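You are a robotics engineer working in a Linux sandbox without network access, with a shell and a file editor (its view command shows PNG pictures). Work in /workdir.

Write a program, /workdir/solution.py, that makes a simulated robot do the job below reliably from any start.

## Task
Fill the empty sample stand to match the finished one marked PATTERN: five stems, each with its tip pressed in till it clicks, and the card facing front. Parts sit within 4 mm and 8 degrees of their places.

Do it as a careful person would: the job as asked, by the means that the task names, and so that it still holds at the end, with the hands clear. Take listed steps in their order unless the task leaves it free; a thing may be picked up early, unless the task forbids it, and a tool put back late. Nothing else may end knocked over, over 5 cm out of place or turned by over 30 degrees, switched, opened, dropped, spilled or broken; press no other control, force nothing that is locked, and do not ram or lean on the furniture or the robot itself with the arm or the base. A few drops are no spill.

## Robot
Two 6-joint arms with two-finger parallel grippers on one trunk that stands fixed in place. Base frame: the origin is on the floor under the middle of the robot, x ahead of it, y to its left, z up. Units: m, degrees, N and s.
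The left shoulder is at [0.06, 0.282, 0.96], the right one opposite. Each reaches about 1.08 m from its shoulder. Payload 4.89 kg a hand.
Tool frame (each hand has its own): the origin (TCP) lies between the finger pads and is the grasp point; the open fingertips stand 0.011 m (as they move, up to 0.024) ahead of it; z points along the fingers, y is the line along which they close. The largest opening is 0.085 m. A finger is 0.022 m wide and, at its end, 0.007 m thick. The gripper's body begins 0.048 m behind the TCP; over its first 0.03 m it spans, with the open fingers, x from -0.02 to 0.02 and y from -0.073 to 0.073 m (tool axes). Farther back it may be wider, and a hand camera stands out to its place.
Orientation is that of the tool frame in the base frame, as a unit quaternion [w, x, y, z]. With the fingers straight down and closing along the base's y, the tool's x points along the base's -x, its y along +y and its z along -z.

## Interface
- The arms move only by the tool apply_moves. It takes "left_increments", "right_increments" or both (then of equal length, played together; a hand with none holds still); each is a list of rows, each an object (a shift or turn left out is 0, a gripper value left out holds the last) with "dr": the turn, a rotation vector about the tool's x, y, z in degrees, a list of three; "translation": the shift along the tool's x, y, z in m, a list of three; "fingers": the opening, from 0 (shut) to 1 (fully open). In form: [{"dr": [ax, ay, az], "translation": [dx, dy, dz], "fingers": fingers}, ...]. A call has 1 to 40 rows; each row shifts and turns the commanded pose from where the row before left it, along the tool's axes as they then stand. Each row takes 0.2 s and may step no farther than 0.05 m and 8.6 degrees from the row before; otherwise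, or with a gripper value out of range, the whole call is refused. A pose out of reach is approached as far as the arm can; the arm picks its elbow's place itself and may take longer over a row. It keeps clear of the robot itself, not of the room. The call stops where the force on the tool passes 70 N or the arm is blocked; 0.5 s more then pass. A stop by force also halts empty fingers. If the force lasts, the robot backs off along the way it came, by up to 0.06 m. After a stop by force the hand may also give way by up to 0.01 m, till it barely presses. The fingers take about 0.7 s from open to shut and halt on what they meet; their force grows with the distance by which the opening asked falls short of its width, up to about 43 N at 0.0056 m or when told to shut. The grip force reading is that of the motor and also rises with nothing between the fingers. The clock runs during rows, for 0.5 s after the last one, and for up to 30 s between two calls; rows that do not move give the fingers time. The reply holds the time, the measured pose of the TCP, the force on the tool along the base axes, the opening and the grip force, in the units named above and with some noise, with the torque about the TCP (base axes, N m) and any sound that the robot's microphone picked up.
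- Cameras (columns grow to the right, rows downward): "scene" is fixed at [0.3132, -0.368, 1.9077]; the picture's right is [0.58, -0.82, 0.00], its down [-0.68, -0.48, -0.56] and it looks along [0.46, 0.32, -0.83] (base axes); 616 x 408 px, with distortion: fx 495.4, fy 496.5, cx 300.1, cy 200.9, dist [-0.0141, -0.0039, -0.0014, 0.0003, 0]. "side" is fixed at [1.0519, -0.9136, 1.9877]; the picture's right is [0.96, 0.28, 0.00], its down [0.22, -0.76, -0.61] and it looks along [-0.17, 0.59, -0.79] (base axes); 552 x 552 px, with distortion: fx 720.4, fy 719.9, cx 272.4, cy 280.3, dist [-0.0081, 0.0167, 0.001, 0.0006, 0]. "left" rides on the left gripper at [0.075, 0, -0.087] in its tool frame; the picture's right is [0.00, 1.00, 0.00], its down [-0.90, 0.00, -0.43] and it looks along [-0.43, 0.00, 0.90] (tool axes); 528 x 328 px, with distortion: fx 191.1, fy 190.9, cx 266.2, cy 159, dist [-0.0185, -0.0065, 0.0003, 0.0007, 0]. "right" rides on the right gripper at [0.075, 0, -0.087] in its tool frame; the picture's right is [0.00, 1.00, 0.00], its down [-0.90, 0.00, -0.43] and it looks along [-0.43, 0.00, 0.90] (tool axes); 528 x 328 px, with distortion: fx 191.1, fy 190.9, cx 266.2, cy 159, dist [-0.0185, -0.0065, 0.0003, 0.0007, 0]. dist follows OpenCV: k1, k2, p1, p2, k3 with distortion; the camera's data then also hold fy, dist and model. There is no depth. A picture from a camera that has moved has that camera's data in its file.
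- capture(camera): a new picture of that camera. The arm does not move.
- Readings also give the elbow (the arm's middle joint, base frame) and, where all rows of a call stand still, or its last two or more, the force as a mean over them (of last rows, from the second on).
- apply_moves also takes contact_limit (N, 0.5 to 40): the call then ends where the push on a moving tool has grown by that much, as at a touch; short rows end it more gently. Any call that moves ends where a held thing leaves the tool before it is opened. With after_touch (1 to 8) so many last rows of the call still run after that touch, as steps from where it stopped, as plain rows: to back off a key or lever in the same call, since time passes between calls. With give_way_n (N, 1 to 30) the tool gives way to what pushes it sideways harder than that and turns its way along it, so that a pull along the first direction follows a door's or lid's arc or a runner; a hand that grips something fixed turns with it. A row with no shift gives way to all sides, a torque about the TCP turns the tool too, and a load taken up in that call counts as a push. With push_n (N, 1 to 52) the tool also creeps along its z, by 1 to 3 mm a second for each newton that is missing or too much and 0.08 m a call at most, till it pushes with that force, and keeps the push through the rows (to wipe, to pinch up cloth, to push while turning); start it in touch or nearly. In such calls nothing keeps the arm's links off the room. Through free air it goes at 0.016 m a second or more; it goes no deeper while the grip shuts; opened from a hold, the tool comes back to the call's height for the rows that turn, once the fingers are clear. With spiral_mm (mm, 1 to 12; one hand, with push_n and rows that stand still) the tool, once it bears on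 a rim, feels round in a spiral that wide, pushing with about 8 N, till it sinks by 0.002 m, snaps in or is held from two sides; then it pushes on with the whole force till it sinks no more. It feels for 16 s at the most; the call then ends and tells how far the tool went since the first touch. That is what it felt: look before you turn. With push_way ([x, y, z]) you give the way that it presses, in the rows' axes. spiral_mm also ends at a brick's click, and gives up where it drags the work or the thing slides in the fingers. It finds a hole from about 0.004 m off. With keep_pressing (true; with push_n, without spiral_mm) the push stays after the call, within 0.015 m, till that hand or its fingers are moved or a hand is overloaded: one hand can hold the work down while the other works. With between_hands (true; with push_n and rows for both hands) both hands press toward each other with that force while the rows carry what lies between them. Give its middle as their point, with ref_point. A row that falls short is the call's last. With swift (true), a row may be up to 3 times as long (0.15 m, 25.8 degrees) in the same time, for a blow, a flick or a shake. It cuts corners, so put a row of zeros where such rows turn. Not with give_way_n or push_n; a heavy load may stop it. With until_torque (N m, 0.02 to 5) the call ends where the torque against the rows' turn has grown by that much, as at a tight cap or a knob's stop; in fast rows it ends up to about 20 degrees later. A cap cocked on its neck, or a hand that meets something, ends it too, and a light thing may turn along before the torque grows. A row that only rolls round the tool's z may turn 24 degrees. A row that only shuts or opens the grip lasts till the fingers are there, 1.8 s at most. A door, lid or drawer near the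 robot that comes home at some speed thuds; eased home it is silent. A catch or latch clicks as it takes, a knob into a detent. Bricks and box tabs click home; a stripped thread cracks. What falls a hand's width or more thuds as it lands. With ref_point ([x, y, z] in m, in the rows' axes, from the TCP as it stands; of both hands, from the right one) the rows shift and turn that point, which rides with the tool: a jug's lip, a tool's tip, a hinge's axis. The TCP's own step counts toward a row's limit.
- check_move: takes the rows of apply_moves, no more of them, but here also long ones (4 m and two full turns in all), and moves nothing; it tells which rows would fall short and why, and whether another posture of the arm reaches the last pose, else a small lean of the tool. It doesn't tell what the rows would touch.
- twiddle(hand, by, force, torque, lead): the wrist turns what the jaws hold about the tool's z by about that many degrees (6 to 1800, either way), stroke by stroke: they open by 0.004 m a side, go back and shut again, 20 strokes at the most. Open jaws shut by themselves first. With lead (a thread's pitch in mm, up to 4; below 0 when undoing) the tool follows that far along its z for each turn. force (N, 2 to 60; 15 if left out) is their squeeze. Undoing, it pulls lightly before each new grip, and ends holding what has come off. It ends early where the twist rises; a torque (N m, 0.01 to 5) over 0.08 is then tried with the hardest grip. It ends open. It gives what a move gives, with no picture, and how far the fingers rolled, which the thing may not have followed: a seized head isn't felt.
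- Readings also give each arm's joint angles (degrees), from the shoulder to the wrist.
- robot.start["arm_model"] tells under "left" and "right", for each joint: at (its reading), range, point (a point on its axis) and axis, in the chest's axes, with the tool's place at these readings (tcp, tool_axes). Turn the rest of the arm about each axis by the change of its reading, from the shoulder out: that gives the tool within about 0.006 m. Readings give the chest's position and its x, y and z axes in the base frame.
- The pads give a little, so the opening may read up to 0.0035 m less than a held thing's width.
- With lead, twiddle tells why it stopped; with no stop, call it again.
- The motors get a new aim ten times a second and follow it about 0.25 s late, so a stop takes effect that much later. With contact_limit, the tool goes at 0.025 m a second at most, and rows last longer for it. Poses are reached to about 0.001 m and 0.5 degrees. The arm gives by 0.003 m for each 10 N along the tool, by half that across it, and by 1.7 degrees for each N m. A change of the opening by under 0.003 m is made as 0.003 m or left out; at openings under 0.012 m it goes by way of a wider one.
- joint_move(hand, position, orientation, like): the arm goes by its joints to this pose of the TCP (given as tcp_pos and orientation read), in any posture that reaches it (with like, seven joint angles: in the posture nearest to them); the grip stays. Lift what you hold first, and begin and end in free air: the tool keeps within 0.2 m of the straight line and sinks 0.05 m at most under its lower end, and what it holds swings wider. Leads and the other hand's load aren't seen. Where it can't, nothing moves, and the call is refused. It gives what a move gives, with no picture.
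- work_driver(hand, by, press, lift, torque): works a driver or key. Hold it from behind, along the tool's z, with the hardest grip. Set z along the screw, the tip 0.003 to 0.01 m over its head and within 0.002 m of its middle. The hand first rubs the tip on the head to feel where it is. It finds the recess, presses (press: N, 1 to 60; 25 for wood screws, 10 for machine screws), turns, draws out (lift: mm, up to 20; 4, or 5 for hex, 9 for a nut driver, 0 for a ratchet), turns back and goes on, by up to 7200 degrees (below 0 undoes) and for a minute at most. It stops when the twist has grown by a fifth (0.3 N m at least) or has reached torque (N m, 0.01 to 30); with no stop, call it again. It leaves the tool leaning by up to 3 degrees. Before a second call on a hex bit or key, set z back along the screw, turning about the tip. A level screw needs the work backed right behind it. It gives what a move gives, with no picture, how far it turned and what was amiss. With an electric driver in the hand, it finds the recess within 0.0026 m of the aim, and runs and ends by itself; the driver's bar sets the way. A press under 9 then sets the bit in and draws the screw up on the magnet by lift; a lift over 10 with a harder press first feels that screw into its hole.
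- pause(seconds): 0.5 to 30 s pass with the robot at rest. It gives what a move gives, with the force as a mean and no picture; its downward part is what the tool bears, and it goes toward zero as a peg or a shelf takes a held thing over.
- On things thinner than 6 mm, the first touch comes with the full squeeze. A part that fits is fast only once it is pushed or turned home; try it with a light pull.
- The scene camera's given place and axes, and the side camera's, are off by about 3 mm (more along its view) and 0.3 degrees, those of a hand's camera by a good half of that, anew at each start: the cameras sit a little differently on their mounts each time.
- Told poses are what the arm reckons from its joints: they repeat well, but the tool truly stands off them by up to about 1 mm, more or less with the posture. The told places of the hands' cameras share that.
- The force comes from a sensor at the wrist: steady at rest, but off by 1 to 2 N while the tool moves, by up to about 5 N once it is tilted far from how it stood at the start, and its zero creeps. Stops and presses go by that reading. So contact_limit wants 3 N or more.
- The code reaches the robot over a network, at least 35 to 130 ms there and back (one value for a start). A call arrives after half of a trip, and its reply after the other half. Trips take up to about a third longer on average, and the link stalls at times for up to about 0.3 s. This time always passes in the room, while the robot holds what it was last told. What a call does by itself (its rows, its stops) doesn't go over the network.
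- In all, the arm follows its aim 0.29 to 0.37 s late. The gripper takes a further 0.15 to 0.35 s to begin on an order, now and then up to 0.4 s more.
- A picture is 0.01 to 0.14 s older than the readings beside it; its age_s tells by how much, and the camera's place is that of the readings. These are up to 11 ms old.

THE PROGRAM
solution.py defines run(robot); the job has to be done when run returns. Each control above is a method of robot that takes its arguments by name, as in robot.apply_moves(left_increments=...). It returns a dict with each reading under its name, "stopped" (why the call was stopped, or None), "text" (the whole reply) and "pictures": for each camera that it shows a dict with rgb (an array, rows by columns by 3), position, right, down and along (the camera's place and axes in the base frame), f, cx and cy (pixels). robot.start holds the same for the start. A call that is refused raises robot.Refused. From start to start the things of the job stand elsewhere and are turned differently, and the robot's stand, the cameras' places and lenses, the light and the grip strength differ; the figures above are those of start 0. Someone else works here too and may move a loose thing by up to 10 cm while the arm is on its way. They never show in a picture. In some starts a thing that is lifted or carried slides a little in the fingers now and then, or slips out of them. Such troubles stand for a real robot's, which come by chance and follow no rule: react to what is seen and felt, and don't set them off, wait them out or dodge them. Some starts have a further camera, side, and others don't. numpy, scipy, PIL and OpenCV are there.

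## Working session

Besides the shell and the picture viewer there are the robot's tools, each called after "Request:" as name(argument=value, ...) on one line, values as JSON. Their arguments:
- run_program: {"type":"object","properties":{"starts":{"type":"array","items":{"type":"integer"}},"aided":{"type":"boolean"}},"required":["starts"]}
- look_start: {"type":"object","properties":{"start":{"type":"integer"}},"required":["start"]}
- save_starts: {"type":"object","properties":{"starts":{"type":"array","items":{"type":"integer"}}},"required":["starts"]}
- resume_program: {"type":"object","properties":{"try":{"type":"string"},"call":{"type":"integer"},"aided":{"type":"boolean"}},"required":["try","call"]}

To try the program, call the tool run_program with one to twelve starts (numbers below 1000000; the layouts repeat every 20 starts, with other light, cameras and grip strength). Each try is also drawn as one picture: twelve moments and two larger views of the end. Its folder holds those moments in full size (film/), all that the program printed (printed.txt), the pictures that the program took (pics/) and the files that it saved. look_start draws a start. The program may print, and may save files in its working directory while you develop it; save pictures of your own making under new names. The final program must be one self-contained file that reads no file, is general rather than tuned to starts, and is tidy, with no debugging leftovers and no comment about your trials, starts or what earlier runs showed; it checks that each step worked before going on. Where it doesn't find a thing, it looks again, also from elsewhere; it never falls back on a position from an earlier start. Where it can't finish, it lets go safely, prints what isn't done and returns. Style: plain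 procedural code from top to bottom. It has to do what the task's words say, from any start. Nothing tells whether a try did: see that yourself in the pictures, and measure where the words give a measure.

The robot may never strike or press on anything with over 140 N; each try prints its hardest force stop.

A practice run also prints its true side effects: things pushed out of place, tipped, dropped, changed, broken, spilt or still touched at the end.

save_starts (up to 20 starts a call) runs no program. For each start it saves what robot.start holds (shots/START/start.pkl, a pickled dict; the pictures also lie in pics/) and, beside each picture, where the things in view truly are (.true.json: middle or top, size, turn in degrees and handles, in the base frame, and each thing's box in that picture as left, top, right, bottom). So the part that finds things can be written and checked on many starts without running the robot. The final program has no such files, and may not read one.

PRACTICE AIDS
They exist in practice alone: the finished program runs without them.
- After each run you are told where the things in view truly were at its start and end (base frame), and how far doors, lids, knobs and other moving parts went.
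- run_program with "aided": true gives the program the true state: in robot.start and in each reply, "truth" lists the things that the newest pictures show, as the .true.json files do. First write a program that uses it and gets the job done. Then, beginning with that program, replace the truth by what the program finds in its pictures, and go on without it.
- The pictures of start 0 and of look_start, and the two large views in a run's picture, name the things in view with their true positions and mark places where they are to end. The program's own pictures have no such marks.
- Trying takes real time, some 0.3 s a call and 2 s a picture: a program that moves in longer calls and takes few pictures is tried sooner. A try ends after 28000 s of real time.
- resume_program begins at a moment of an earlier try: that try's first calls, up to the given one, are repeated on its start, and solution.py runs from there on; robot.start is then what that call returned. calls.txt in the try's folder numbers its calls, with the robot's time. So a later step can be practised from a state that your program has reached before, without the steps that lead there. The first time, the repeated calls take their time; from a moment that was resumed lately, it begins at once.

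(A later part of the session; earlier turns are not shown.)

```bash
cd /workdir; cat src/p3.py
```

```text
# ---------------------------------------------------------------- the things on the bench
# Colours are relative to the bench's top; sizes are in mm.

BLACK, YELLOW, MAROON, ROSE = (0.22, 0.22, 0.22), (1.0, 0.82, 0.25), (0.6, 0.28, 0.38), (0.85, 0.7, 0.75)
CREAM, GREY, WHITE = (1.09, 1.08, 0.98), (0.79, 0.8, 0.81), (0.85, 0.83, 0.77)
PINK, BLUE, GOLD, GREEN = (0.8, 0.47, 0.53), (0.22, 0.37, 0.58), (0.68, 0.52, 0.2), (0.26, 0.48, 0.3)
RED, BROWN, BRASS = (0.62, 0.16, 0.15), (0.4, 0.26, 0.18), (0.53, 0.43, 0.19)
STEEL, FLOCK, SOOT = (0.5, 0.51, 0.51), (0.72, 0.72, 0.69), (0.11, 0.11, 0.11)


def rod(grip, lie, *pieces):
    """A round part made of pieces (colour, (height, radius), ...), measured from its foot.

    grip is the height at which it is held, lie the angle of its axis when it lies on its side."""
    rings = np.array([(h / 1000, np.interp(h, *np.transpose(profile)) / 1000, *colour)
                      for colour, *profile in pieces
                      for h in np.arange(profile[0][0] + 0.75, profile[-1][0], 1.5)])
    heights, radii = rings[:, 0], rings[:, 1]
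    return SimpleNamespace(bodies=[lathe(*profile) for _, *profile in pieces], heights=heights, radii=radii,
                           colours=rings[:, 2:], length=pieces[-1][-1][0] / 1000, grip=grip / 1000, lie=lie,
                           rest=max(radii * np.sin(np.radians(lie)) - heights * np.cos(np.radians(lie))))


SHANK = (WHITE, (0, 1.0), (0.8, 1.5), (6, 1.5))
STEMS = {name + " stem": rod(44, 92, (colour, (0, 9), (19, 9)), (colour, (19, 3.2), (54, 3.2)))
         for name, colour in dict(pink=PINK, white=WHITE, blue=BLUE, gold=GOLD, green=GREEN).items()}
TIPS = {
    "lip brush": rod(16, 87, SHANK, (BRASS, (6, 3.5), (19, 3.7)),
                     (BROWN, (19, 3.7), (23, 4.5), (27, 4.2), (31, 2.8), (36, 0.4))),
    "mascara brush": rod(18, 94, SHANK, (SOOT, (6, 3), (11, 3)), (SOOT, (11, 4.5), (36, 3))),
    "silicone tip": rod(14, 104, SHANK, (RED, (6, 3), (9, 5.2), (12, 6), (17, 5.7), (24, 3.4), (31, 0.5))),
    "flocked tip": rod(20, 91, SHANK, (FLOCK, (6, 3), (18, 4.8), (22, 4.8), (27, 3.8), (31, 2), (32, 0.8))),
    "steel ball tip": rod(20, 77, SHANK, (STEEL, (6, 3), (14, 3)),
                          (STEEL, *[(20 - 6 * np.cos(a), 6 * np.sin(a)) for a in np.linspace(0.1, 3.1, 12)])),
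}
RODS = {**STEMS, **TIPS}

SOCKETS = block([-14], np.arange(2, -3, -1) * 42, [8])
STEM_HOLES = block([0], np.arange(2, -3, -1) * 46, [7])
TIP_HOLES = block([-35], np.arange(2, -3, -1) * 42, [8])
TIP_SEAT = 0.048 * UP
STAND_SLOT, BOARD_SLOT = np.array([0.022, 0, 0.019]), np.array([0.04, 0, 0.014])

CARD = block((-1, -0.9), (-95, 95), (0, 88))
SHAPES = {"card": [CARD], **{name: part.bodies for name, part in RODS.items()}}
PATTERN_ROW = np.vstack([block((-23, 23), (-93, 93), (20, 92)), block((-66, -40), (-42, 42), [0])])
MAT, WOOD = (0.93, 0.93, 0.93), (0.5, 0.37, 0.26)
BACKDROPS = {None: [MAT, WOOD], "tip board": [GREY], "stem board": [CREAM], "stand": [BLACK]}
STAND_BOXES = [((-35, 35), (-110, 110), 19.5), ((14, 30), (-101.5, 101.5), 31)]
BOXES = {"pattern": STAND_BOXES, "stand": STAND_BOXES, "stem board": [((-25, 25), (-115, 115), 12)],
         "tip board": [((-55, 55), (-110, 110), 14), ((32, 48), (-101.5, 101.5), 30)]}


def rim(x, y, z):
    """Points round the front and the ends of a rectangle."""
    return np.vstack([block([-x], span(y, 4), [z]), block(span(x, 4), (-y, y), [z])])


# Each look is a list of (colours, tint tolerance, weight, points of one height).
VIVID = [PINK, BLUE, GOLD, GREEN]
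LOOKS = {
    "pattern": [([BLACK], 0.12, 1, block(span(28, 4), span(104, 4), [19])),
                ([YELLOW], 0.12, 2, block(span(8, 4) - 53, span(32, 4), [0])),
                ([BLACK], 0.12, -1, rim(45, 122, 10))],
    "stand": [([BLACK], 0.12, 1, block(span(32, 4), span(108, 4), [12])),
              ([BLACK], 0.12, -1, rim(46, 122, 0))],
    "tip board": [([MAROON], 0.03, 1, block(span(4, 4) + 40, span(92, 4), [93])),
                  ([MAROON], 0.03, -1, block(span(4, 4) + 40, (-110, -106, -102, 102, 106, 110), [93])),
                  ([ROSE], 0.015, 0.5, block([40], span(92, 4), [50])),
                  ([GREY], 0.02, 0.5, block(span(40, 4) - 10, span(104, 4), [14]))],
    "stem board": [([CREAM], 0.015, 1, block((-21, -17, 17, 21), span(112, 4), [12])),
                   ([CREAM], 0.015, -1, rim(36, 126, 6)),
                   (VIVID, 0.05, 1, block(span(4, 4), np.add.outer(span(92, 46), span(4, 4)).ravel(), [22])),
                   (VIVID, 0.05, -1, block((-18, 0, 18), span(92, 46)[1:] - 23, [22]))],
}


# ---------------------------------------------------------------- finding the stands and boards

def best_spot(pics, look, taken, near, reach):
    """The spot whose colours best match a look, near a point and off the spots already taken."""
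    xs, ys = near[0] + span(min(reach, 0.3) + 0.15, 0.004), near[1] + span(reach + 0.15, 0.004)
    maps = []
    for colours, tint, _, points in look:
        cells = grid(xs, ys, [BENCH + points[0, 2]]).reshape(len(xs), len(ys), 3)
        total, seen = 0.0, 1e-3
        for pic in pics:
            pixels = project(pic, cells)
            weight = (sample(pic.mask, pixels) > 0.99) * nearness(pic, cells)
            image = sample(cv2.GaussianBlur(pic.image, (0, 0), 0.7), pixels)
            total = total + weight * np.max([likeness(image, c, tint=tint) for c in colours], 0)
            seen = seen + weight
        maps.append(np.float32(total / seen))
    centres = grid(xs, ys, [0])
    free = (abs(centres[:, :2] - near[:2]) < [min(reach, 0.3), reach]).all(1)
    for spot in taken:
        free &= distance(centres, [prism(spot, (-55, 55), (-150, 150), 0)]) > 0
    best = (-np.inf, None)
    for yaw in span(45, 3):
        score = 0
        for (_, _, weight, points), likely in zip(look, maps):
            kernel = np.zeros((81, 81), np.float32)
            cells = np.round(points @ turn(UP, yaw).T / 0.004).astype(int) + 40
            np.add.at(kernel, (cells[:, 0], cells[:, 1]), weight / len(points))
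            score = score + cv2.filter2D(likely, -1, kernel, borderType=cv2.BORDER_CONSTANT).ravel() * free
        best = max(best, (score.max(), (*centres[score.argmax(), :2], yaw)))
    return np.array(best[1]), best[0]


def card_pose(name, spot):
    """The pose of a card that stands in the slot of that stand or board."""
    pose = on_bench(spot)
    return carry(pose, BOARD_SLOT if name == "tip board" else STAND_SLOT), pose[1]


def bodies_of(cell, name, spot):
    """The boxes that a stand or board is made of, and its card if it has one."""
    cards = [carry(card_pose(name, spot), CARD)] if name in ("pattern", cell.card_in) else []
    return [carry(on_bench(spot), block(x, y, (0, top))) for x, y, top in BOXES[name]] + cards


def fit_spot(cell, pics, name, guess, reach=0.008):
    """Fit a stand or board to the edges near a guess.  Returns its spot and the fit's support."""
    shifts = grid(span(reach, 0.001), span(reach, 0.001), [0])
    yaws = span(4, 1)
    scores = [edge_scores(pics, bodies_of(cell, name, guess + [0, 0, yaw]), shifts) for yaw in yaws]
    i, j = np.unravel_index(np.argmax(scores), np.shape(scores))
    return fit(pics, lambda spot, _: bodies_of(cell, name, spot), guess + shifts[j] + [0, 0, yaws[i]],
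               (0.002, 0.002, 1.5), reaches=(2, 1.5, 1.5))


# ---------------------------------------------------------------- finding stems and tips

def rod_bodies(name, foot, axis):
    return [carry((foot, turn(swing(UP, axis))), body) for body in RODS[name].bodies]


def match(pics, name, feet, axes, backdrop=None):
    """How well a stem or tip shows at each of the places: its own colours, standing out all round.

    backdrop lists the colours of the ground that it lies on, where that is known."""
    part, axes = RODS[name], np.broadcast_to(axes, feet.shape)[:, None]
    heights, radii = np.r_[part.heights, -0.003, part.length + 0.003], np.r_[part.radii, 0.003, 0.003]
    centres = feet[:, None] + heights[:, None] * axes
    total, weights = np.zeros((2, len(feet), len(part.radii)))
    for pic in pics:
        if not sample(pic.mask, project(pic, centres[::5, ::4])).any():
            continue
        sideways = np.cross(axes, centres - pic.eye)
        far, wide = np.linalg.norm(centres - pic.eye, axis=-1), np.linalg.norm(sideways, axis=-1) + 1e-9
        middle = project(pic, centres)
        across = project(pic, centres + sideways * (radii / wide)[..., None]) - middle
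        beyond = across * (1 + 1.8 / (np.linalg.norm(across, axis=-1, keepdims=True) + 1e-9))
        inside = sample(pic.image, np.array([middle + 0.45 * across, middle - 0.45 * across]))
        outside = sample(pic.image, np.array([middle + beyond, middle - beyond]))
        ridge = np.sqrt(np.maximum(((outside - inside).prod(0)).sum(-1), 0))[:, :-2]
        body, ends = inside.mean(0)[:, :-2], inside.mean(0)[:, -2:]
        lit = 1 + 0.35 * np.maximum(np.cross(axes, sideways)[:, :-2, 2:] / wide[:, :-2, None], 0)
        shown = likeness(body, lit * part.colours, tint=0.07) * np.tanh(ridge / 0.15)
        apart = np.linalg.norm(ends - np.average(body, 1, part.radii)[:, None], axis=-1).mean(1)
        shown *= 0.5 + 0.5 * np.minimum(apart / (ridge.mean(1) + 0.02), 1)[:, None]
        if backdrop:
            ring = np.array([middle + 3 * beyond - 2 * across, middle - 3 * beyond + 2 * across])
            plain = np.max([likeness(sample(pic.image, ring), colour, 0.3, 0.08) for colour in backdrop], 0)
            odd = sample(pic.mask, ring) * (1 - plain)
            shown *= (1 - odd.mean((0, 2)))[:, None] ** 2
        seen = sample(pic.mask, np.array([middle + beyond, middle, middle - beyond])).min(0) > 0.99
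        weight = (seen * (wide / far) ** 2 * (0.25 / far) ** 3)[:, :-2]
        total, weights = total + shown * weight, weights + weight
    covered = np.minimum(weights / 0.15, 1) * np.sqrt(part.radii)
    return (covered * total / (weights + 1e-9)).sum(1) / np.maximum(covered.sum(1), 0.75 * np.sqrt(part.radii).sum())


def cover_scores(view, name, pose, shifts):
    """For each shift of a stem or tip, the square mm of change that it covers, less those of no change."""
    part, axis = RODS[name], pose[1][:, 2]
    across = np.multiply.outer(np.outer((-0.6, 0, 0.6), part.radii), unit(np.cross(axis, pose[0] - view.eye)))
    pixels = project(view, pose[0] + part.heights[:, None] * axis + across + shifts[:, None, None])
    changed = np.tanh((np.linalg.norm(sample(view.image, pixels), axis=-1) / 0.1) ** 2)
    return (sample(view.mask, pixels) * (2 * changed - 1) * np.minimum(part.radii, 0.003) * 1000).sum((1, 2))


def best_match(pics, name, feet, axes, backdrop=None):
    scores = match(pics, name, feet, axes, backdrop)
    best = scores.argmax()
    return SimpleNamespace(foot=feet[best], axis=np.broadcast_to(axes, feet.shape)[best], score=scores[best])


def standing_near(pics, name, foot, reach=0.003, backdrop=None):
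    steps = span(reach, 0.0015)
    return best_match(pics, name, foot + grid(steps, steps, [0]), UP, backdrop)


def lying(name, middles, headings):
    """Feet and axes of a part that lies with its middle over these points of the ground."""
    part, lie, angles = RODS[name], np.radians(RODS[name].lie), np.radians(headings)
    axes = np.stack([np.cos(angles) * np.sin(lie), np.sin(angles) * np.sin(lie), 0 * angles + np.cos(lie)], -1)
    return middles + part.rest * UP - axes * [1, 1, 0] * part.length / 2, axes


def lying_near(pics, name, middle, backdrop):
    """The best place for a lying part round a point, searched coarsely and then finely."""
    length, facing = RODS[name].length, 0.0
    for along, step, across, turns in ((0.3 * length, 0.005, 0.003, span(180, 15)), (0.004, 0.002, 0.003, span(12, 6))):
        a, b, angles = grid(span(along, step), span(across, step / 2), facing + turns).T
        offsets = (a + 1j * b) * np.exp(1j * np.radians(angles))
        middles = middle + np.stack([offsets.real, offsets.imag, 0 * a], -1)
        found = best_match(pics, name, *lying(name, middles, angles), backdrop)
        facing = bearing(found.axis)
        middle = np.r_[(found.foot + found.axis * length / 2)[:2], middle[2]]
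    return found


def settle(pic, name, found, level):
    """Fit a lying part closely, trying it both ways round."""
    middle, options = np.r_[(found.foot + found.axis * RODS[name].length / 2)[:2], level], []

    def placed(numbers):
        feet, axes = lying(name, (middle + [*numbers[:2], 0])[None], np.array([numbers[2]]))
        return feet[0], axes[0]

    for facing in bearing(found.axis) + np.array([0, 180]):
        shifts = grid(span(0.009, 0.001), span(0.006, 0.001), [0]) @ turn(UP, facing).T
        angles = facing + span(12, 4)
        scores = [edge_scores([pic], rod_bodies(name, foot, axis), shifts) + match([pic], name, foot + shifts, axis)
                  for foot, axis in (placed([0, 0, angle]) for angle in angles)]
        i, j = np.unravel_index(np.argmax(scores), np.shape(scores))
        numbers, support = fit([pic], lambda n, _: rod_bodies(name, *placed(n)), [*shifts[j, :2], angles[i]],
                               (0.001, 0.001, 3), (2, 1.5, 1.5))
        foot, axis = placed(numbers)
        sharp = edge_scores([pic], rod_bodies(name, foot, axis), np.zeros((1, 3)))[0] + support / 4
        options.append(SimpleNamespace(foot=foot, axis=axis, sharp=sharp, score=match([pic], name, foot[None], axis)[0]))
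    note("settle", name, [(option.sharp, option.score) for option in options])
    return max(options, key=lambda option: option.sharp + option.score / 4)


def ground(cell, points):
    """Height of the bench, board or stand under each point."""
    levels = np.full(len(points), BENCH)
    for name, spot in cell.spots.items():
        inside = distance(points * [1, 1, 0], [prism(spot, *BOXES[name][0])]) < 0
        levels[inside] = BENCH + BOXES[name][0][2] / 1000
    return levels


def specks(cell, pics, level, count):
    """The points of the ground at that height where something small stands out most."""
    xs, ys = np.arange(*cell.area[:2], 0.0015), np.arange(*cell.area[2:], 0.0015)
    points = grid(xs, ys, [level])
    cells = points.reshape(len(xs), len(ys), 3) + 0.005 * UP
    total, weights = 0.0, 0.3
    for pic in pics:
        plain = cv2.medianBlur(np.uint8(np.clip(pic.image * 160, 0, 255)), 21) / np.float32(160)
        odd = np.linalg.norm(cv2.GaussianBlur(pic.image, (0, 0), 0.8) - plain, axis=-1)
        pixels = project(pic, cells)
        weight = (sample(pic.mask, pixels) > 0.99) * nearness(pic, cells)
        total, weights = total + weight * np.sqrt(sample(odd, pixels)), weights + weight
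    strength = cv2.GaussianBlur(np.float32(total / weights), (0, 0), 2.5)
    peaks = np.flatnonzero(strength == cv2.dilate(strength, np.ones((13, 13))))
    peaks = peaks[ground(cell, points[peaks]) == level]
    return points[peaks[np.argsort(-strength.ravel()[peaks])[:count]]]


def assign(pics, names, feet):
    """Give each of the parts its own one of the places where they may stand."""
    table = [[standing_near(pics, name, foot) for foot in feet] for name in names]
    rows, columns = linear_sum_assignment([[-found.score for found in row] for row in table])
    return {list(names)[i]: SimpleNamespace(index=j, foot=feet[j], axis=UP, score=table[i][j].score)
            for i, j in zip(rows, columns)}


def screened(pics, bodies):
    """The pictures with whatever these bodies cover left out."""
    return [SimpleNamespace(**{**vars(pic), "mask": pic.mask * open_view(pic, bodies)}) for pic in pics]


def holes(cell, name, points):
    return carry(on_bench(cell.spots[name]), points)


def find_standing(cell, pics):
    """The best place for each stem and tip among the holes of its board, or else at its goal."""
    places = {**assign(pics, STEMS, holes(cell, "stem board", STEM_HOLES)),
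              **assign(pics, TIPS, holes(cell, "tip board", TIP_HOLES))}
    for name in RODS:
        foot = goal_of(cell, name)[0]
        score = standing_near(pics, name, foot).score
        if score > places[name].score and (name in STEMS or places[stem_for(cell, name)].index is None):
            places[name] = SimpleNamespace(index=None, foot=foot, axis=UP, score=score)
    return places


def ground_views(cell, pics, support, skip):
    """The pictures with only the bench (support None) or the top of a board left in."""
    covers = [body for name, found in cell.parts.items() if name != skip
              for body in rod_bodies(name, found.foot, found.axis)]
    covers += [body for name, spot in cell.spots.items() for body in bodies_of(cell, name, spot)[name == support:]]
    views = screened(pics, covers + [carry(on_bench(cell.spots["pattern"]), PATTERN_ROW)])
    if support:
        x, y, top = BOXES[support][0]
        tiles = [carry(on_bench(cell.spots[support]), block(x, y, [top]))]
    else:
        tiles = [grid(cell.area[:2], (y, y + 0.051), [BENCH]) for y in np.arange(*cell.area[2:], 0.05)]
    for view in views:
        view.mask *= cv2.erode(1 - open_view(view, tiles, 0), np.ones((3, 3)))
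    return views


def measure_area(cell, pics):
    """Find the strip of bare bench between the front edge and the fixtures at the back."""
    front, back, right, left = cell.area
    cell.area = front - 0.06, back + 0.06, right, left
    xs, ys = np.arange(*cell.area[:2], 0.002), np.arange(right + 0.15, left - 0.1, 0.004)
    cells = grid(xs, ys, [BENCH]).reshape(len(xs), len(ys), 3)
    total, weights = 0.0, 1e-3
    for view in ground_views(cell, pics, None, None):
        pixels = project(view, cells)
        weight = (sample(view.mask, pixels) > 0.99) * nearness(view, cells)
        total = total + weight * likeness(sample(view.image, pixels), MAT, 0.2, 0.05)
        weights = weights + weight
    bare = xs[total.sum(1) / weights.sum(1) > 0.65]
    cell.area = (bare[0] - 0.035, bare[-1], right, left) if len(bare) > 100 else (front - 0.035, back, right, left)


def loose_near(views, name, point, support):
    """The best match of a part that lies near a point, or of a stem that stands there."""
    found = [lying_near(views, name, point, BACKDROPS[support])]
    if name in STEMS:
        found.append(standing_near(views, name, point, 0.009, BACKDROPS[support]))
    return max(found, key=lambda place: place.score)


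def loose_candidates(cell, pics, names):
    """Places (score, name, point, support) where the parts may lie, the likeliest first."""
    candidates = []
    for support in BACKDROPS:
        views = ground_views(cell, pics, support, None)
        level = BENCH + BOXES[support][0][2] / 1000 if support else BENCH
        for point in specks(cell, views, level, 4 if support else 30):
            near = sorted(views, key=lambda view: -nearness(view, point) * sample(view.mask, project(view, point)))
            for name in names:
                found = loose_near(near[:3], name, point, support)
                middle = np.r_[(found.foot + found.axis * RODS[name].length / 2)[:2], level]
                candidates.append((found.score, name, middle, support))
    return sorted(candidates, key=lambda candidate: -candidate[0])
```

```bash
cd /workdir; cat src/p4.py src/dev.py
```

```text
# ---------------------------------------------------------------- planning

HOVER_OPENING = 0.05
WATCH_OPENING = 0.02
RAISED = 0.045
FROM_ABOVE = [((azimuth, slope), (azimuth, tilt), reach) for reach in (0.15, 0.18, 0.22)
              for slope, tilt in ((10, 0), (0, -20), (20, 20), (-15, -35), (30, 35))
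              for azimuth in (0, 45, -45, 90, -90, 140, -140)]


def bounding(spot, body):
    """The prism round a body, square to a spot."""
    points = local(on_bench(spot), body) * 1000
    low, high = points.min(0), points.max(0)
    return prism(spot, (low[0], high[0]), (low[1], high[1]), high[2])


def obstacles(cell, skip=(), level=BENCH):
    """Whatever stands higher than a level, with fences for the fixtures round the work area."""
    front, back, right, left = cell.area
    prisms = [prism((back, 0, 0), (0, 500), (-900, 900), 50), prism((back, 0, 0), (35, 500), (-900, 900), 110),
              prism((front, left, 0), (0, 500), (60, 500), 50), prism((front, right, 0), (0, 500), (-500, -60), 50),
              prism(cell.spots["pattern"], (-23, -5), (-93, 93), 98)]
    for name, spot in cell.spots.items():
        count = 3 if name == "pattern" or "card" not in skip else 2
        prisms += [bounding(spot, body) for body in bodies_of(cell, name, spot)[:count]]
    for name, found in cell.parts.items():
        if name not in skip:
            prisms += [bounding((*found.foot[:2], bearing(found.axis)), body)
                       for body in rod_bodies(name, found.foot, found.axis)]
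    return [box for box in prisms if box[-1] > level + 0.001]


def hands_for(point):
    return sorted(SIDE, key=lambda hand: -SIDE[hand] * (point[1] - 0.03))


def arm_points(hand, pose, width):
    """Points on the gripper and round the wrist."""
    ball = 0.06 * grid(*[(-1, 0, 1)] * 3) / np.sqrt(2)
    return np.vstack([carry(pose, hand_points(width)), *(centre + ball for centre in posture(hand, pose)[1])])


def viewpoint(cell, hand, target, options, skip=(), other_arm=None):
    """The hand's pose for the first of the options that gives a free view of a target.

    An option is the line of sight and the way of the fingers, each (azimuth, tilt), and the distance."""
    prisms = obstacles(cell, skip)
    for line, fingers, reach in options:
        sight, axes = tool(*line)[:, 2], tool(*fingers)
        pose = target - reach * sight - axes @ cell.mounts[hand][0], axes
        if (posture(hand, pose) and distance(target - np.outer(np.arange(0.03, reach, 0.005), sight), prisms).min() > 0.006
                and clearance(hand, pose, hand_points(WATCH_OPENING), prisms) > 0.015
                and (not other_arm or other_arm.query(arm_points(hand, pose, WATCH_OPENING), distance_upper_bound=0.03)[0].min() > 0.02)):
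            return pose
    return None


def lies(found):
    return found.axis[2] < 0.8


def level_under(cell, point):
    return ground(cell, point[None])[0]


def standing_grips(cell, name, hand):
    found, part = cell.parts[name], RODS[name]
    centre = found.foot + part.grip * UP
    room = centre[2] - level_under(cell, centre) - 0.0015
    for tilt in (40, 45, 34, 50, 25) if name in TIPS else (38, 45, 30, 52, 20, 10):
        sin, cos = np.sin(np.radians(tilt)), np.cos(np.radians(tilt))
        between_pads = [max(0.011 - (room - 0.004 * cos) / sin, -0.002), 0, 0.02]
        for azimuth in (0, 15, -15, 30, -30, 45, -45, 60, -60, 80, -80):
            azimuth = SIDE[hand] * -azimuth
            pose = centre - tool(azimuth, tilt) @ between_pads, tool(azimuth, tilt)
            yield pose, compose(inverse(pose), (found.foot, turn(UP, azimuth))), 0.024


def lying_grips(cell, name, tilts, skews, flips=(1,)):
    """Grips with the corners of the pads on the ground, right under the part."""
    found, part = cell.parts[name], RODS[name]
    centre, facing = found.foot + part.grip * found.axis, bearing(found.axis)
    for skew, tilt, flip in itertools.product(skews, tilts, flips):
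        if abs(skew) > 20:
            centre = found.foot + part.length / 2 * found.axis
        width = round(0.022 + part.length * abs(np.sin(np.radians(skew))) * (abs(skew) > 20), 3)
        azimuth = facing + 90 - 90 * flip
        corner = [0.011 * np.clip(flip * tilt / 10, -1, 1), 0, finger_end(width)]
        floor = np.r_[centre[:2], level_under(cell, centre) + 0.001]
        pose, square = ((floor - axes @ corner, axes) for axes in (tool(azimuth + skew, flip * tilt), tool(azimuth, flip * tilt)))
        yield pose, compose(inverse(square), (found.foot, turn(UP, azimuth) @ turn([0, 1, 0], flip * part.lie))), width


def card_grips(cell, hand):
    card = card_pose(cell.card_in, cell.spots[cell.card_in])
    for tilt, along in ((0, 0), (15, 0), (25, 0.02), (35, 0.02), (35, 0.05), (45, 0.05), (50, 0.075), (60, 0.08)):
        for flip in (1, -1):
            axes = tool(cell.spots[cell.card_in][2] - flip * SIDE[hand] * 90, flip * tilt)
            pose = carry(card, [0, SIDE[hand] * along, 0.078]) - axes @ [0, 0, 0.012], axes
            yield pose, compose(inverse(pose), card), 0.02


def goal_of(cell, name, turned=0):
    """The pose in which a thing is to end; stems and tips may be turned about their axes."""
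    if name == "card":
        return card_pose("stand", cell.spots["stand"])
    socket = holes(cell, "stand", SOCKETS[cell.sockets[name]])
    return socket + TIP_SEAT * (name in TIPS), turn(UP, cell.spots["stand"][2] + turned)


def stem_for(cell, tip):
    return next(name for name in STEMS if cell.sockets[name] == cell.sockets[tip])


def partners(cell, name):
    return (name, stem_for(cell, name)) if name in TIPS else (name,)


def depth_of(name):
    """How far a thing goes in."""
    return 0.006 if name in TIPS else 0.012


def plan_put(cell, name, hand, grip):
    """How the thing is turned to suit the hand, and the pose from which the other hand watches."""
    yaw, side = cell.spots["stand"][2], SIDE[hand]
    skip = partners(cell, name)
    prisms = obstacles(cell, skip)
    for turned in (0,) if name == "card" else (45, 35, 55, 25, 15, 0, -15):
        goal = goal_of(cell, name, -side * turned)
        pose = compose(goal, inverse(grip))
        if clearance(hand, pose, hand_points(0.022), prisms) < (0.002 if name == "card" else 0.004):
            continue
        other_arm = cKDTree(np.vstack([arm_points(hand, shifted(pose, rise * UP), 0.022) for rise in (0, RAISED / 2, RAISED)]))
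        if name == "card":
            options = [((yaw + side * off, 50), (yaw + side * (off - 20), 45), reach)
                       for reach in (0.2, 0.23, 0.26, 0.3) for off in (10, 25, 40)]
        else:
            slopes = (70, 62) if name in TIPS else (55, 62)
            options = [((yaw + side * (apart - turned), slope), (yaw + side * (apart - turned - aside), slope - slant), reach)
                       for reach in (0.13, 0.15, 0.18, 0.22) for slope in slopes for apart in (100, 85, 70)
                       for aside, slant in ((25, 5), (38, 5), (30, 15)) if apart - turned <= 70]
        target = goal[0] + (0.04 if name == "card" else depth_of(name)) * UP
        view = viewpoint(cell, OTHER[hand], target, options, skip, other_arm)
        if view:
            return -side * turned, view
    return None


def plan_pick(cell, name, hands=None):
    """A hand, its pose, the thing's pose in it and the opening, such that the thing can go straight in."""
    found = cell.parts.get(name)
    prisms = obstacles(cell, (name,), level_under(cell, found.foot + found.axis * 0.015) if found else BENCH)
    for hand in hands or hands_for(found.foot if found else cell.spots[cell.card_in]):
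        if name == "card":
            grips = card_grips(cell, hand)
        elif lies(found):
            grips = lying_grips(cell, name, np.array([44, 40, 48, 36, 52]) - RODS[name].lie, (0, 6, -6, 12, -12))
        else:
            grips = standing_grips(cell, name, hand)
        hopeless = []
        for pose, grip, width in grips:
            if any(np.allclose(grip[1], axes) for axes in hopeless) or clearance(hand, pose, hand_points(width), prisms) < 0.004:
                continue
            if plan_put(cell, name, hand, grip):
                return SimpleNamespace(hand=hand, pose=pose, grip=grip, width=width)
            hopeless.append(grip[1])
    return None


def plan_rescue(cell, name, hands=None):
    """Any grip, as upright as may be, with which an awkwardly lying part can be moved elsewhere."""
    found = cell.parts[name]
    prisms = obstacles(cell, (name,), level_under(cell, found.foot + found.axis * 0.015))
    for margin in (0.004, 0.001, -0.003) if cell.card_in == "stand" else (0.004, 0.001):
        for hand in hands or hands_for(found.foot):
            for pose, grip, width in lying_grips(cell, name, (0, 15, -15, 30, -30, 45, -45), (0, 15, -15, 30, -30, 45, -45, 90, 75, -75), (1, -1)):
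                if clearance(hand, pose, hand_points(width), prisms) > margin:
                    return SimpleNamespace(hand=hand, pose=pose, grip=grip, width=width)
    return None


# ================= development wrapper
import pickle,time,traceback
NOTES=[]; SKETCH=[]
def _f(x):
    if isinstance(x,(float,np.floating)): return '%.3f'%x if abs(x)<1 else '%.1f'%x
    if isinstance(x,(list,tuple,np.ndarray)): return '['+' '.join(_f(v) for v in x)+']'
    return str(x)
def note(*a): NOTES.append('%d '%(len(REC.log)-1)+' '.join(_f(x) for x in a))
_note=note
def note(*a):
    _note(*a)
    if a[0]=='SETBACK' and sum('SETBACK' in n for n in NOTES)>=SETBACKS: raise Enough
def draw(tag,pics,model,at): pass
LIMIT=1100; SETBACKS=4
def slim(d):
    if not isinstance(d,dict): return d
    return {**d,'text':d.get('text','')[-300:],'pictures':{c:{k:v for k,v in p.items() if k!='rgb'} for c,p in (d.get('pictures') or {}).items()}}
class Enough(BaseException): pass
class Rec:
    Refused=None
    def __init__(s,r):
        s.r=r; s.Refused=r.Refused; s.log=[]; s.truth={}; s.start=s.strip(r.start); s.log.append(('start',{},r.start))
    def strip(s,d):
        t=d.get('truth')
        if t:
            for x in (t.get('things') if isinstance(t,dict) else t): s.truth[x['name']]=x
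        return {k:v for k,v in d.items() if k!='truth'}
    def __getattr__(s,n):
        def f(**k):
            if len(s.log)>LIMIT: raise Enough
            try: d=getattr(s.r,n)(**k)
            except s.Refused as e:
                s.log.append((n,k,str(e))); raise
            s.log.append((n,k,d))
            if d.get('heard') and d['heard']!='snap': note('HEARD',d['heard'])
            return s.strip(d)
        return f
_run=run
def run(robot):
    global REC
    REC=Rec(robot); t=time.time(); c=time.process_time()
    try: _run(REC)
    except Enough: pass
    except Exception: note(traceback.format_exc()); raise
    finally:
        note('END real',time.time()-t,'cpu',time.process_time()-c,'sim',[d['time_s'] for n,k,d in REC.log if isinstance(d,dict) and 'time_s' in d][-1])
        if type(robot).__name__!='Fake': pickle.dump([(n,k,slim(d)) for n,k,d in REC.log],open('log.pkl','wb')); open('notes.txt','w').write('\n'.join(NOTES)+'\n')
```

```bash
cd /workdir; cat src/p5.py
```

```text
# ---------------------------------------------------------------- looking round

SEEN = 0.24


def holds(cell, hand):
    return cell.held is not None and cell.held.hand == hand


def look_from(cell, hand, pose, fingers=FULL_OPENING):
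    park(cell, OTHER[hand])
    if holds(cell, hand):
        pose, fingers = shifted(pose, 0.07 * UP), None
    travel(cell, hand, within_reach(hand, pose), fingers)
    return take(cell, hand)


def first_look(cell):
    """Calibrate the hands' cameras and find roughly where the stands and boards are."""
    pics = []
    for hand, ys in (("left", (0.08, 0.3)), ("right", (-0.16, -0.4))):
        pics += [look_from(cell, hand, (np.array([0.58, y, 0.98]), tool(0, 15))) for y in ys]
        calibrate(cell, hand, pics[-2:])
    spots = {}
    for name, look in LOOKS.items():
        spots[name], score = best_spot(pics, look, spots.values(), (0.74, 0), 0.55)
        note("first", name, spots[name], score)
    back = max(spots["tip board"][0] + 0.04, spots["pattern"][0] + 0.005)
    cell.spots, cell.area = spots, (back - 0.21, back + 0.07, spots["tip board"][1] - 0.25, spots["pattern"][1] + 0.2)


def overview(cell):
    """Pictures of the whole work area, from in front and from above."""
    pics, back = [], cell.area[1]
    for hand, ys in (("left", (cell.spots["pattern"][1] + 0.02, cell.spots["stand"][1] + 0.06)),
                     ("right", cell.spots["tip board"][1] + np.array([0.09, -0.11]))):
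        rows = [(back - 0.22, 0.91, 25), (back - 0.1, 0.92, 10 if back > 0.9 else 0)]
        for y in ys:
            pics += [look_from(cell, hand, (np.array([x, y, z]), tool(0, tilt))) for x, z, tilt in rows]
            rows.reverse()
    return pics


def update_spots(cell, pics):
    on_board = [name for name in STEMS if name not in cell.placed]
    for name, look in LOOKS.items():
        spot, score = cell.spots[name], 0
        if {"tip board": cell.card_in == name, "stem board": len(on_board) > 0}.get(name, True):
            others = [other for key, other in cell.spots.items() if key != name]
            spot, score = best_spot(pics, look, others, spot, 0.13)
        nearest = sorted(pics, key=lambda pic: np.linalg.norm(pic.eye[:2] - spot[:2] + [0.08, 0]))[:3]
        cell.spots[name], support = fit_spot(cell, nearest, name, spot)
        note("spot", name, cell.spots[name], score, support)


def read_pattern(cell, pics):
    sockets = holes(cell, "pattern", SOCKETS)
    places = {**assign(pics, STEMS, sockets), **assign(pics, TIPS, sockets + TIP_SEAT)}
    note("pattern", [(name, found.index, found.score) for name, found in places.items()])
    cell.sockets = {name: found.index for name, found in places.items()}


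def look_down_on(cell, point, options=FROM_ABOVE):
    """A picture of a point from close above it, or None if no hand can get there."""
    for hand in hands_for(point):
        pose = viewpoint(cell, hand, point, options)
        if pose and not holds(cell, hand):
            return look_from(cell, hand, pose, WATCH_OPENING)
    return None


def lost(cell):
    return [name for name in RODS if name not in cell.parts and not (cell.held and cell.held.name == name)]


def find_loose(cell, pics, checked):
    """Look closely at the likeliest places for the parts that stand in no hole."""
    chances = {name: 3 for name in lost(cell)}
    for score, name, point, support in loose_candidates(cell, pics, lost(cell)):
        if name in cell.parts or not chances[name] or score < 0.12 or any(np.linalg.norm(point - p) < 0.02 for p in checked):
            continue
        chances[name] -= 1
        checked.append(point)
        pic = look_down_on(cell, point)
        if pic:
            views = ground_views(cell, [pic], support, None)
            matches = {other: loose_near(views, other, point, support) for other in lost(cell)}
            best = max(matches, key=lambda other: matches[other].score)
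            note("loose", name, score, point, support, [(other, found.score) for other, found in matches.items()])
            if matches[best].score > SEEN:
                cell.parts[best] = settle(pic, best, matches[best], point[2]) if lies(matches[best]) else matches[best]


def survey(cell):
    """Look over the bench: where the stands, boards and parts are, and what is in place."""
    if not cell.spots:
        first_look(cell)
    pics = overview(cell)
    update_spots(cell, pics)
    if not cell.sockets:
        measure_area(cell, pics)
        read_pattern(cell, pics)
    standing = find_standing(cell, pics)
    note("standing", [(name[:3], found.index, found.score) for name, found in standing.items()])
    cell.parts = {name: found for name, found in cell.parts.items() if lies(found)}
    for name in lost(cell):
        if standing[name].score > (SEEN / 2 if name in cell.placed and standing[name].index is None else SEEN):
            cell.parts[name] = standing[name]
    cell.placed = {name for name in cell.parts if at_goal(cell, name) and (name in STEMS or name in cell.pressed)}
    front, back, right, left = cell.area
    checked = []
    for xs in ([], [back - 0.025], [front + 0.07, back - 0.13]):
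        if lost(cell):
            points = grid(xs, np.arange(right + 0.08, left - 0.1, 0.16), [BENCH]) if xs else []
            pics += [pic for pic in (look_down_on(cell, point, FROM_ABOVE[-35:]) for point in points) if pic]
            find_loose(cell, pics, checked)


def at_goal(cell, name):
    return np.linalg.norm(cell.parts[name].foot - goal_of(cell, name)[0]) < 0.006


# ---------------------------------------------------------------- picking up

def sight_part(cell, pic, name):
    """Measure a part's place in a picture taken from close over it.  Returns how far it was off."""
    old = cell.parts.pop(name)
    if lies(old):
        found = settle(pic, name, old, level_under(cell, old.foot + old.axis * RODS[name].length / 2))
    else:
        steps = grid(span(0.004, 0.001), span(0.006, 0.0005), [0])
        shifts = steps @ turn(UP, bearing(old.foot - pic.eye)).T
        scores = match([pic], name, old.foot + shifts, UP)
        edges = edge_scores([pic], rod_bodies(name, old.foot, UP), shifts)
        best = np.argmax(scores + edges - abs(steps) @ [80, 15, 0])
        found = SimpleNamespace(foot=old.foot + shifts[best], axis=UP, score=scores[best])
    note("sight", name, found.score, (found.foot - old.foot) * 1000)
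    draw("sight", [pic], lambda pic: rod_bodies(name, found.foot, found.axis), found.foot)
    if found.score < SEEN:
        raise Setback(f"the {name} is no longer where it was")
    cell.parts[name] = found
    return np.linalg.norm(found.foot - old.foot) + 0.02 * np.linalg.norm(found.axis - old.axis)


def sight_card(cell, pic):
    old = cell.spots[cell.card_in]
    spot, support = fit_spot(cell, [pic], cell.card_in, old, 0.005)
    note("sight card", support, spot - old)
    if support < 0.35:
        raise Setback("the card is no longer where it was")
    cell.spots[cell.card_in] = spot
    return np.linalg.norm(spot[:2] - old[:2])


def hover(cell, plan):
    """Bring the open hand over the place where it is to grip."""
    prisms, shape = obstacles(cell), hand_points(HOVER_OPENING)
    poses = [within_reach(plan.hand, shifted(plan.pose, high * UP)) for high in (0.04, 0.06, 0.08, 0.1, 0.12)]
    park(cell, OTHER[plan.hand])
    travel(cell, plan.hand, next((pose for pose in poses if clearance(plan.hand, pose, shape, prisms) > 0.008), poses[-1]),
           max(HOVER_OPENING, plan.width))


def approach(cell, name, planner):
    """Hover over a thing and look at it till its place is certain.  Returns the plan for gripping it."""
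    plan, certain = planner(cell, name), False
    for _ in range(4):
        if plan is None:
            return None
        hover(cell, plan)
        if certain:
            return plan
        pic = take(cell, plan.hand)
        certain = (sight_card(cell, pic) if name == "card" else sight_part(cell, pic, name)) < 0.004
        old, plan = plan, planner(cell, name)
        if (plan and plan.hand == old.hand and np.linalg.norm(plan.pose[0] - old.pose[0]) < 0.012
                and np.trace(plan.pose[1].T @ old.pose[1]) > 2.93):
            return plan
    raise Setback(f"the {name} could not be made out clearly")


def feel_down(cell, hand, drop):
    """Lower the hand gently.  Returns True if it touched something on the way."""
    return move(cell, hand, shifted(cell.aim[hand], -drop * UP), step=0.002, touch=3.5)


def rise(cell, hand, by):
    move(cell, hand, shifted(cell.aim[hand], by * UP), step=0.005, rest=3)


def grasp(cell, name, plan):
    """Go down round a thing and shut the fingers.  Returns the force reading of the free hand."""
    hand, lying_down = plan.hand, name != "card" and lies(cell.parts[name])
    high = shifted(plan.pose, (cell.aim[hand][0][2] - plan.pose[0][2]) * UP)
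    move(cell, hand, within_reach(hand, high), fingers=plan.width, rest=3)
    free = load(cell, hand)
    down = [within_reach(hand, pose) for pose in poses_between(hand, high, shifted(plan.pose, 0.008 * UP), 0.01)]
    touched = move(cell, hand, *down, step=0.005, touch=6) or feel_down(cell, hand, 0.013 if lying_down else 0.008)
    short = measured(cell, hand)[0][2] - plan.pose[0][2]
    note("pick", name, hand, touched, short * 1000)
    cell.parts.pop(name, None)
    if short > 0.003:
        raise Setback(f"something is in the way of the {name}")
    if touched:
        rise(cell, hand, 0.0012)
    width = set_fingers(cell, hand, 0)
    note("width", width * 1000)
    if width < EMPTY:
        set_fingers(cell, hand, plan.width)
        raise Setback(f"the fingers missed the {name}")
    cell.held = SimpleNamespace(name=name, hand=hand, grip=plan.grip, planned=plan.grip, width=plan.width)
    return free


def pick(cell, name, plan):
    free = grasp(cell, name, plan)
    if name == "card":
        cell.card_in = None
    rise(cell, plan.hand, 0.01)
    note("lift", load(cell, plan.hand) - free)
    if name != "card" and load(cell, plan.hand) < free - 2.5:
        rise(cell, plan.hand, -0.0095)
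        release(cell)
        raise Setback(f"the {name} sticks in its board")
    rise(cell, plan.hand, 0.015)


# ---------------------------------------------------------------- putting down

def release(cell):
    held, cell.held = cell.held, None
    set_fingers(cell, held.hand, min(held.width, 0.03))


def lay_down(cell):
    """Lay the held stem or tip on a free patch of the bench, if may be so that it is easy to take again."""
    name, hand = cell.held.name, cell.held.hand
    prisms, (front, back, right, left) = obstacles(cell), cell.area
    points = grid(np.arange(front + 0.09, back - 0.08, 0.02), np.arange(right + 0.1, left - 0.1, 0.02), [BENCH])
    room = np.minimum(distance(points, prisms), 0.06) - 0.03 * abs(points[:, 1] - cell.spots["stand"][1] + 0.12)
    choice = None
    for point, facing, lean in itertools.product(points[np.argsort(-room)[:20]], (-135, 135, -100, 100, -45, 45), (1, -1)):
        foot, axis = (value[0] for value in lying(name, point[None], np.array([facing])))
        axes = turn(UP, facing + 90 - 90 * lean) @ turn([0, 1, 0], lean * RODS[name].lie)
        pose = compose((foot, axes), inverse(cell.held.grip))
        if clearance(hand, pose, hand_points(0.03), prisms) > 0.008:
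            cell.parts[name] = SimpleNamespace(foot=foot, axis=axis)
            handy = plan_pick(cell, name)
            choice = (pose, cell.parts[name]) if handy or not choice else choice
            del cell.parts[name]
            if handy:
                break
    if choice is None:
        raise Setback(f"there is no room to lay the {name} down")
    park(cell, OTHER[hand])
    travel(cell, hand, shifted(choice[0], 0.04 * UP))
    feel_down(cell, hand, 0.048)
    rise(cell, hand, 0.001)
    release(cell)
    rise(cell, hand, 0.02)
    cell.parts[name] = choice[1]


def nudged(pose, numbers):
    return pose[0] + numbers[:3], turn(numbers[3:6]) @ pose[1]


def sight_goal(cell, pics, turned):
    """Measure the held thing's goal in the two hands' pictures.

    Returns it, and the shift that brings the watching camera into register with the holder's."""
    name = cell.held.name
    if name in TIPS:
        stem, steps = stem_for(cell, name), span(0.005, 0.001)
        seat, axes = goal_of(cell, name, turned)
        shifts = grid(steps, steps, [0])
        colours = np.mean([match([pic], stem, seat - TIP_SEAT + shifts, UP) for pic in pics], 0)
        best = np.argmax(colours + edge_scores(pics, rod_bodies(stem, seat - TIP_SEAT, UP), shifts))
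        goal, score, spread = (seat + shifts[best], axes), colours[best], (0.5, 0.5, 0.01)
        bodies = rod_bodies(stem, goal[0] - TIP_SEAT, UP)
    else:
        cell.spots["stand"], score = fit_spot(cell, pics, "stand", cell.spots["stand"], 0.004)
        goal, spread = goal_of(cell, name, turned), (0.2, 0.2, 0.5)
        bodies = bodies_of(cell, "stand", cell.spots["stand"])
        if name in STEMS:
            bodies = [holes(cell, "stand", lathe((18.8, 9.9), at=SOCKETS[cell.sockets[stem], :2] * 1000))
                      for stem in STEMS if stem not in cell.placed and abs(cell.sockets[stem] - cell.sockets[name]) < 2]
    bodies = [local(goal, body) for body in bodies]

    def model(numbers, pic):
        return [carry(nudged(goal, numbers), body) + numbers[6:] * (pic is pics[1]) for body in bodies]

    numbers, support = fit(pics, model, np.zeros(9), (0.002, 0.002, 0.001, *spread, 0.001, 0.001, 0.001),
                           (3, 2, 1.5, 1.5), 0.04)
    note("goal", name, score, support, numbers[:3] * 1000, numbers[3:6], numbers[6:] * 1000)
    draw("goal", pics, lambda pic: model(numbers, pic), goal[0])
    if score < 0.15:
        raise Setback(f"the place for the {name} is no longer where it was")
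    return (goal[0] + numbers[:3], turn(UP, numbers[5]) @ goal[1]), numbers[6:]


def sight_held(cell, own, others):
    """Measure the held thing's pose in the hand.  Returns how far that moves its foot.

    own are the holding hand's pictures, others the changes that the watching hand sees."""
    name, planned, pads_centre = cell.held.name, cell.held.planned, np.array([0, 0, 0.019])
    shifts = grid(span(0.009, 0.001), [0], span(0.009, 0.001))
    trials = []
    for angle in span(20, 4):
        swung = turn([0, 1, 0], angle)
        trial = pads_centre + swung @ (planned[0] - pads_centre), swung @ planned[1]
        scores = -12 * np.linalg.norm(shifts, axis=1) - 0.012 * abs(angle)
        for views, weight in ((own, 1), (others, 0.5)):
            for view in views:
                pose, moves = compose(view.holder, trial), shifts @ view.holder[1].T
                scores += weight * edge_scores([view], [carry(pose, body) for body in SHAPES[name]], moves) / len(views)
                if views is others and name in RODS:
                    scores += 0.6 * np.tanh(cover_scores(view, name, pose, moves) / (40 if name in TIPS else 200)) / len(views)
        trials.append((scores.max(), angle, shifted(trial, shifts[scores.argmax()])))
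    score, angle, trial = max(trials)

    def grip_for(numbers):
        return compose(trial, (numbers[:3], turn(numbers[3:])))

    def model(numbers, view):
        return [carry(compose(view.holder, grip_for(numbers)), body) for body in SHAPES[name]]

    spread = (0.001, 0.001, 0.001, 2, 2, 1 if name == "card" else 0.01)
    numbers, support = fit(own + others, model, np.zeros(6), spread, (2.5, 2, 1.5, 1.5))
    old, cell.held.grip = cell.held.grip, grip_for(numbers)
    note("held", name, score, angle, support, local(planned, cell.held.grip[0]) * 1000,
         Rotation.from_matrix(planned[1].T @ cell.held.grip[1]).as_rotvec(degrees=True))
    draw("held", [own[-1], others[-1]], lambda view: model(numbers, view), carry(own[-1].holder, cell.held.grip[0]))
    return np.linalg.norm(cell.held.grip[0] - old[0])


def over_goal(cell, goal, gap):
    """The hand's pose that holds the thing so far above the mouth of its goal."""
    return compose(shifted(goal, (depth_of(cell.held.name) + gap) * UP), inverse(cell.held.grip))


def hold_over(cell, goal, gap):
    name, hand, pose = cell.held.name, cell.held.hand, over_goal(cell, goal, gap)
    if clearance(hand, pose, hand_points(0.01), obstacles(cell, partners(cell, name))) < 0:
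        raise Setback(f"the {name} has turned too far in the fingers")
    move(cell, hand, shifted(pose, 0.004 * UP), pose, step=0.015, rest=2)


def line_up(cell, turned):
    """Measure the goal while the hand is raised, then the held thing as it comes down.  Returns the goal."""
    name, hand = cell.held.name, cell.held.hand
    first, empty = take(cell, hand), take(cell, OTHER[hand])
    goal, register = sight_goal(cell, [first, empty], turned)
    first.holder, own, others = first.pose, [first], []
    stem = rod_bodies(stem_for(cell, name), goal[0] - TIP_SEAT, UP) if name in TIPS else []
    for gap in (0.016, 0.008, 0.012, 0.008):
        hold_over(cell, goal, gap)
        near, far = take(cell, hand), take(cell, OTHER[hand])
        near.holder = far.holder = near.pose
        far.eye = far.eye - register
        side = np.sign(local(near.pose, far.eye)[1])
        finger = [body for body in finger_bodies(near.pose, opening(cell, hand))
                  if side * local(near.pose, body)[:, 1].mean() > -0.002]
        own += screened([near], stem)
        others += screened([far if name == "card" else changes(far, empty)], stem + finger)
        if sight_held(cell, own, others) < 0.0006 and len(others) > 1:
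            break
    return goal


def above_goal(cell, goal):
    """How far the held thing still is above its goal."""
    return compose(measured(cell, cell.held.hand), cell.held.grip)[0][2] - goal[0][2]


def lower_in(cell, goal):
    """Lower the held stem or card.  Tells whether it went "in", stood on the "rim" or met "air"."""
    touched = feel_down(cell, cell.held.hand, above_goal(cell, goal) + 0.006)
    note("lower", touched, above_goal(cell, goal) * 1000)
    return "air" if not touched else "in" if above_goal(cell, goal) < 0.0055 else "rim"


def press_in(cell, goal):
    """Press the held tip down in small steps.  Tells whether it clicked "in", stood on the "rim" or met "air".

    A shank that has found the bore sinks as the push grows; one that stands on the rim does not."""
    hand, met, cell.clicked = cell.held.hand, None, False
    free = load(cell, hand)
    feel_down(cell, hand, max(above_goal(cell, goal) - 0.005, 0))
    for _ in range(24):
        move(cell, hand, shifted(cell.aim[hand], -0.0012 * UP), rest=2)
        push, left = load(cell, hand) - free, above_goal(cell, goal)
        note("press", push, left * 1000, cell.clicked)
        if cell.clicked:
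            rise(cell, hand, max(0.0006 * push - 0.001, 0.001))
            cell.pressed.add(cell.held.name)
            return "in"
        if met is None and push > 2:
            met = left
        if left < -0.002 if met is None else push > (8 if met - left < 0.0012 else 24) or met - left > 0.009:
            break
    return "air" if met is None or met < 0.001 else "rim"


def feel_for(cell, goal):
    """Try the likeliest places round the goal in turn.  Returns True once the held thing is in."""
    name, hand = cell.held.name, cell.held.hand
    offsets = grid(span(0.0072, 0.0004), span(0.004, 0.0004), [0])
    apart = np.linalg.norm(offsets[:, None] - offsets, axis=-1)
    belief = (1 + ((offsets / [0.002, 0.0012, 1]) ** 2).sum(1)) ** -2.0
    for _ in range(6):
        best = np.argmax((apart < 0.001) @ belief)
        hold_over(cell, shifted(goal, goal[1] @ offsets[best]), 0.004)
        note("peck", offsets[best, :2] * 1000)
        outcome = press_in(cell, goal) if name in TIPS else lower_in(cell, goal)
        if outcome == "in":
            return True
        belief[apart[best] < (0.0037 if outcome == "air" else 0.001)] *= 0.03
        rise(cell, hand, depth_of(name) + 0.007 - min(above_goal(cell, goal), depth_of(name)))
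    return False


def put(cell):
    name, hand = cell.held.name, cell.held.hand
    plan = plan_put(cell, name, hand, cell.held.grip)
    if plan is None:
        raise Setback(f"the {name} can't be brought to its place as it is held")
    turned, view = plan
    park(cell, OTHER[hand])
    travel(cell, hand, over_goal(cell, goal_of(cell, name, turned), RAISED))
    travel(cell, OTHER[hand], view, WATCH_OPENING)
    for _ in range(2):
        goal = line_up(cell, turned)
        if feel_for(cell, goal):
            release(cell)
            cell.placed.add(name)
            if name == "card":
                cell.card_in = "stand"
            else:
                cell.parts[name] = SimpleNamespace(foot=goal[0], axis=UP)
            park(cell, OTHER[hand])
            return
        hold_over(cell, goal, RAISED)
    raise Setback(f"the {name} would not go in")


# ---------------------------------------------------------------- the job

def unfinished(cell):
    names = sorted(RODS, key=lambda name: (name in TIPS, cell.sockets.get(name, 0)))
    return [name for name in names if name not in cell.placed] + ["card"] * (cell.card_in != "stand")


def ready(cell, name):
    if name == "card":
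        return cell.card_in == "tip board"
    return name in cell.parts and (name in STEMS or stem_for(cell, name) in cell.placed)


def fit_in(cell, name):
    """Bring a thing to its place, first laying it elsewhere if it lies awkwardly."""
    plan = approach(cell, name, plan_pick)
    if plan is None and name != "card" and lies(cell.parts[name]):
        rescue = approach(cell, name, plan_rescue)
        if rescue:
            pick(cell, name, rescue)
            lay_down(cell)
            plan = approach(cell, name, plan_pick)
    if plan and name in TIPS and at_goal(cell, name):
        grasp(cell, name, plan)
        press_in(cell, goal_of(cell, name))
        release(cell)
    elif plan:
        pick(cell, name, plan)
        put(cell)


def withdraw(cell):
    for hand in sorted(SIDE, key=lambda hand: -cell.aim[hand][0][2]):
        park(cell, hand)


def run(robot):
    cell = SimpleNamespace(robot=robot, reading=robot.start, aim={}, mounts={}, lens_shift={}, white={}, held=None,
                           clicked=False, area=(0.70, 0.77, -0.45, 0.45), spots={}, parts={}, sockets={},
                           placed=set(), pressed=set(), card_in="tip board")
    for hand in SIDE:
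        pose, raw = measured(cell, hand), robot.start["pictures"][hand]
        cell.aim[hand], cell.lens_shift[hand], cell.white[hand] = pose, np.zeros(3), np.float32([200] * 3)
        cell.mounts[hand] = local(pose, raw["position"]), np.array([raw["right"], raw["down"], raw["along"]]) @ pose[1]
    tries = dict.fromkeys([*RODS, "card"], 0)
    for _ in range(14):
        try:
            if cell.held and cell.held.name in RODS:
                lay_down(cell)
            withdraw(cell)
            survey(cell)
            if cell.held:
                put(cell)
            left = [name for name in unfinished(cell) if tries[name] < 6]
            if not left:
                break
            for name in sorted(left, key=lambda name: (name == "card", tries[name] > 1)):
                tries[name] += 1
                if ready(cell, name):
                    fit_in(cell, name)
        except (Setback, robot.Refused) as trouble:
            print("Setback:", trouble)
            note("SETBACK", trouble)
    withdraw(cell)
    print("Not done: " + ", ".join(unfinished(cell)) if unfinished(cell) else "The stand matches the pattern.")
```

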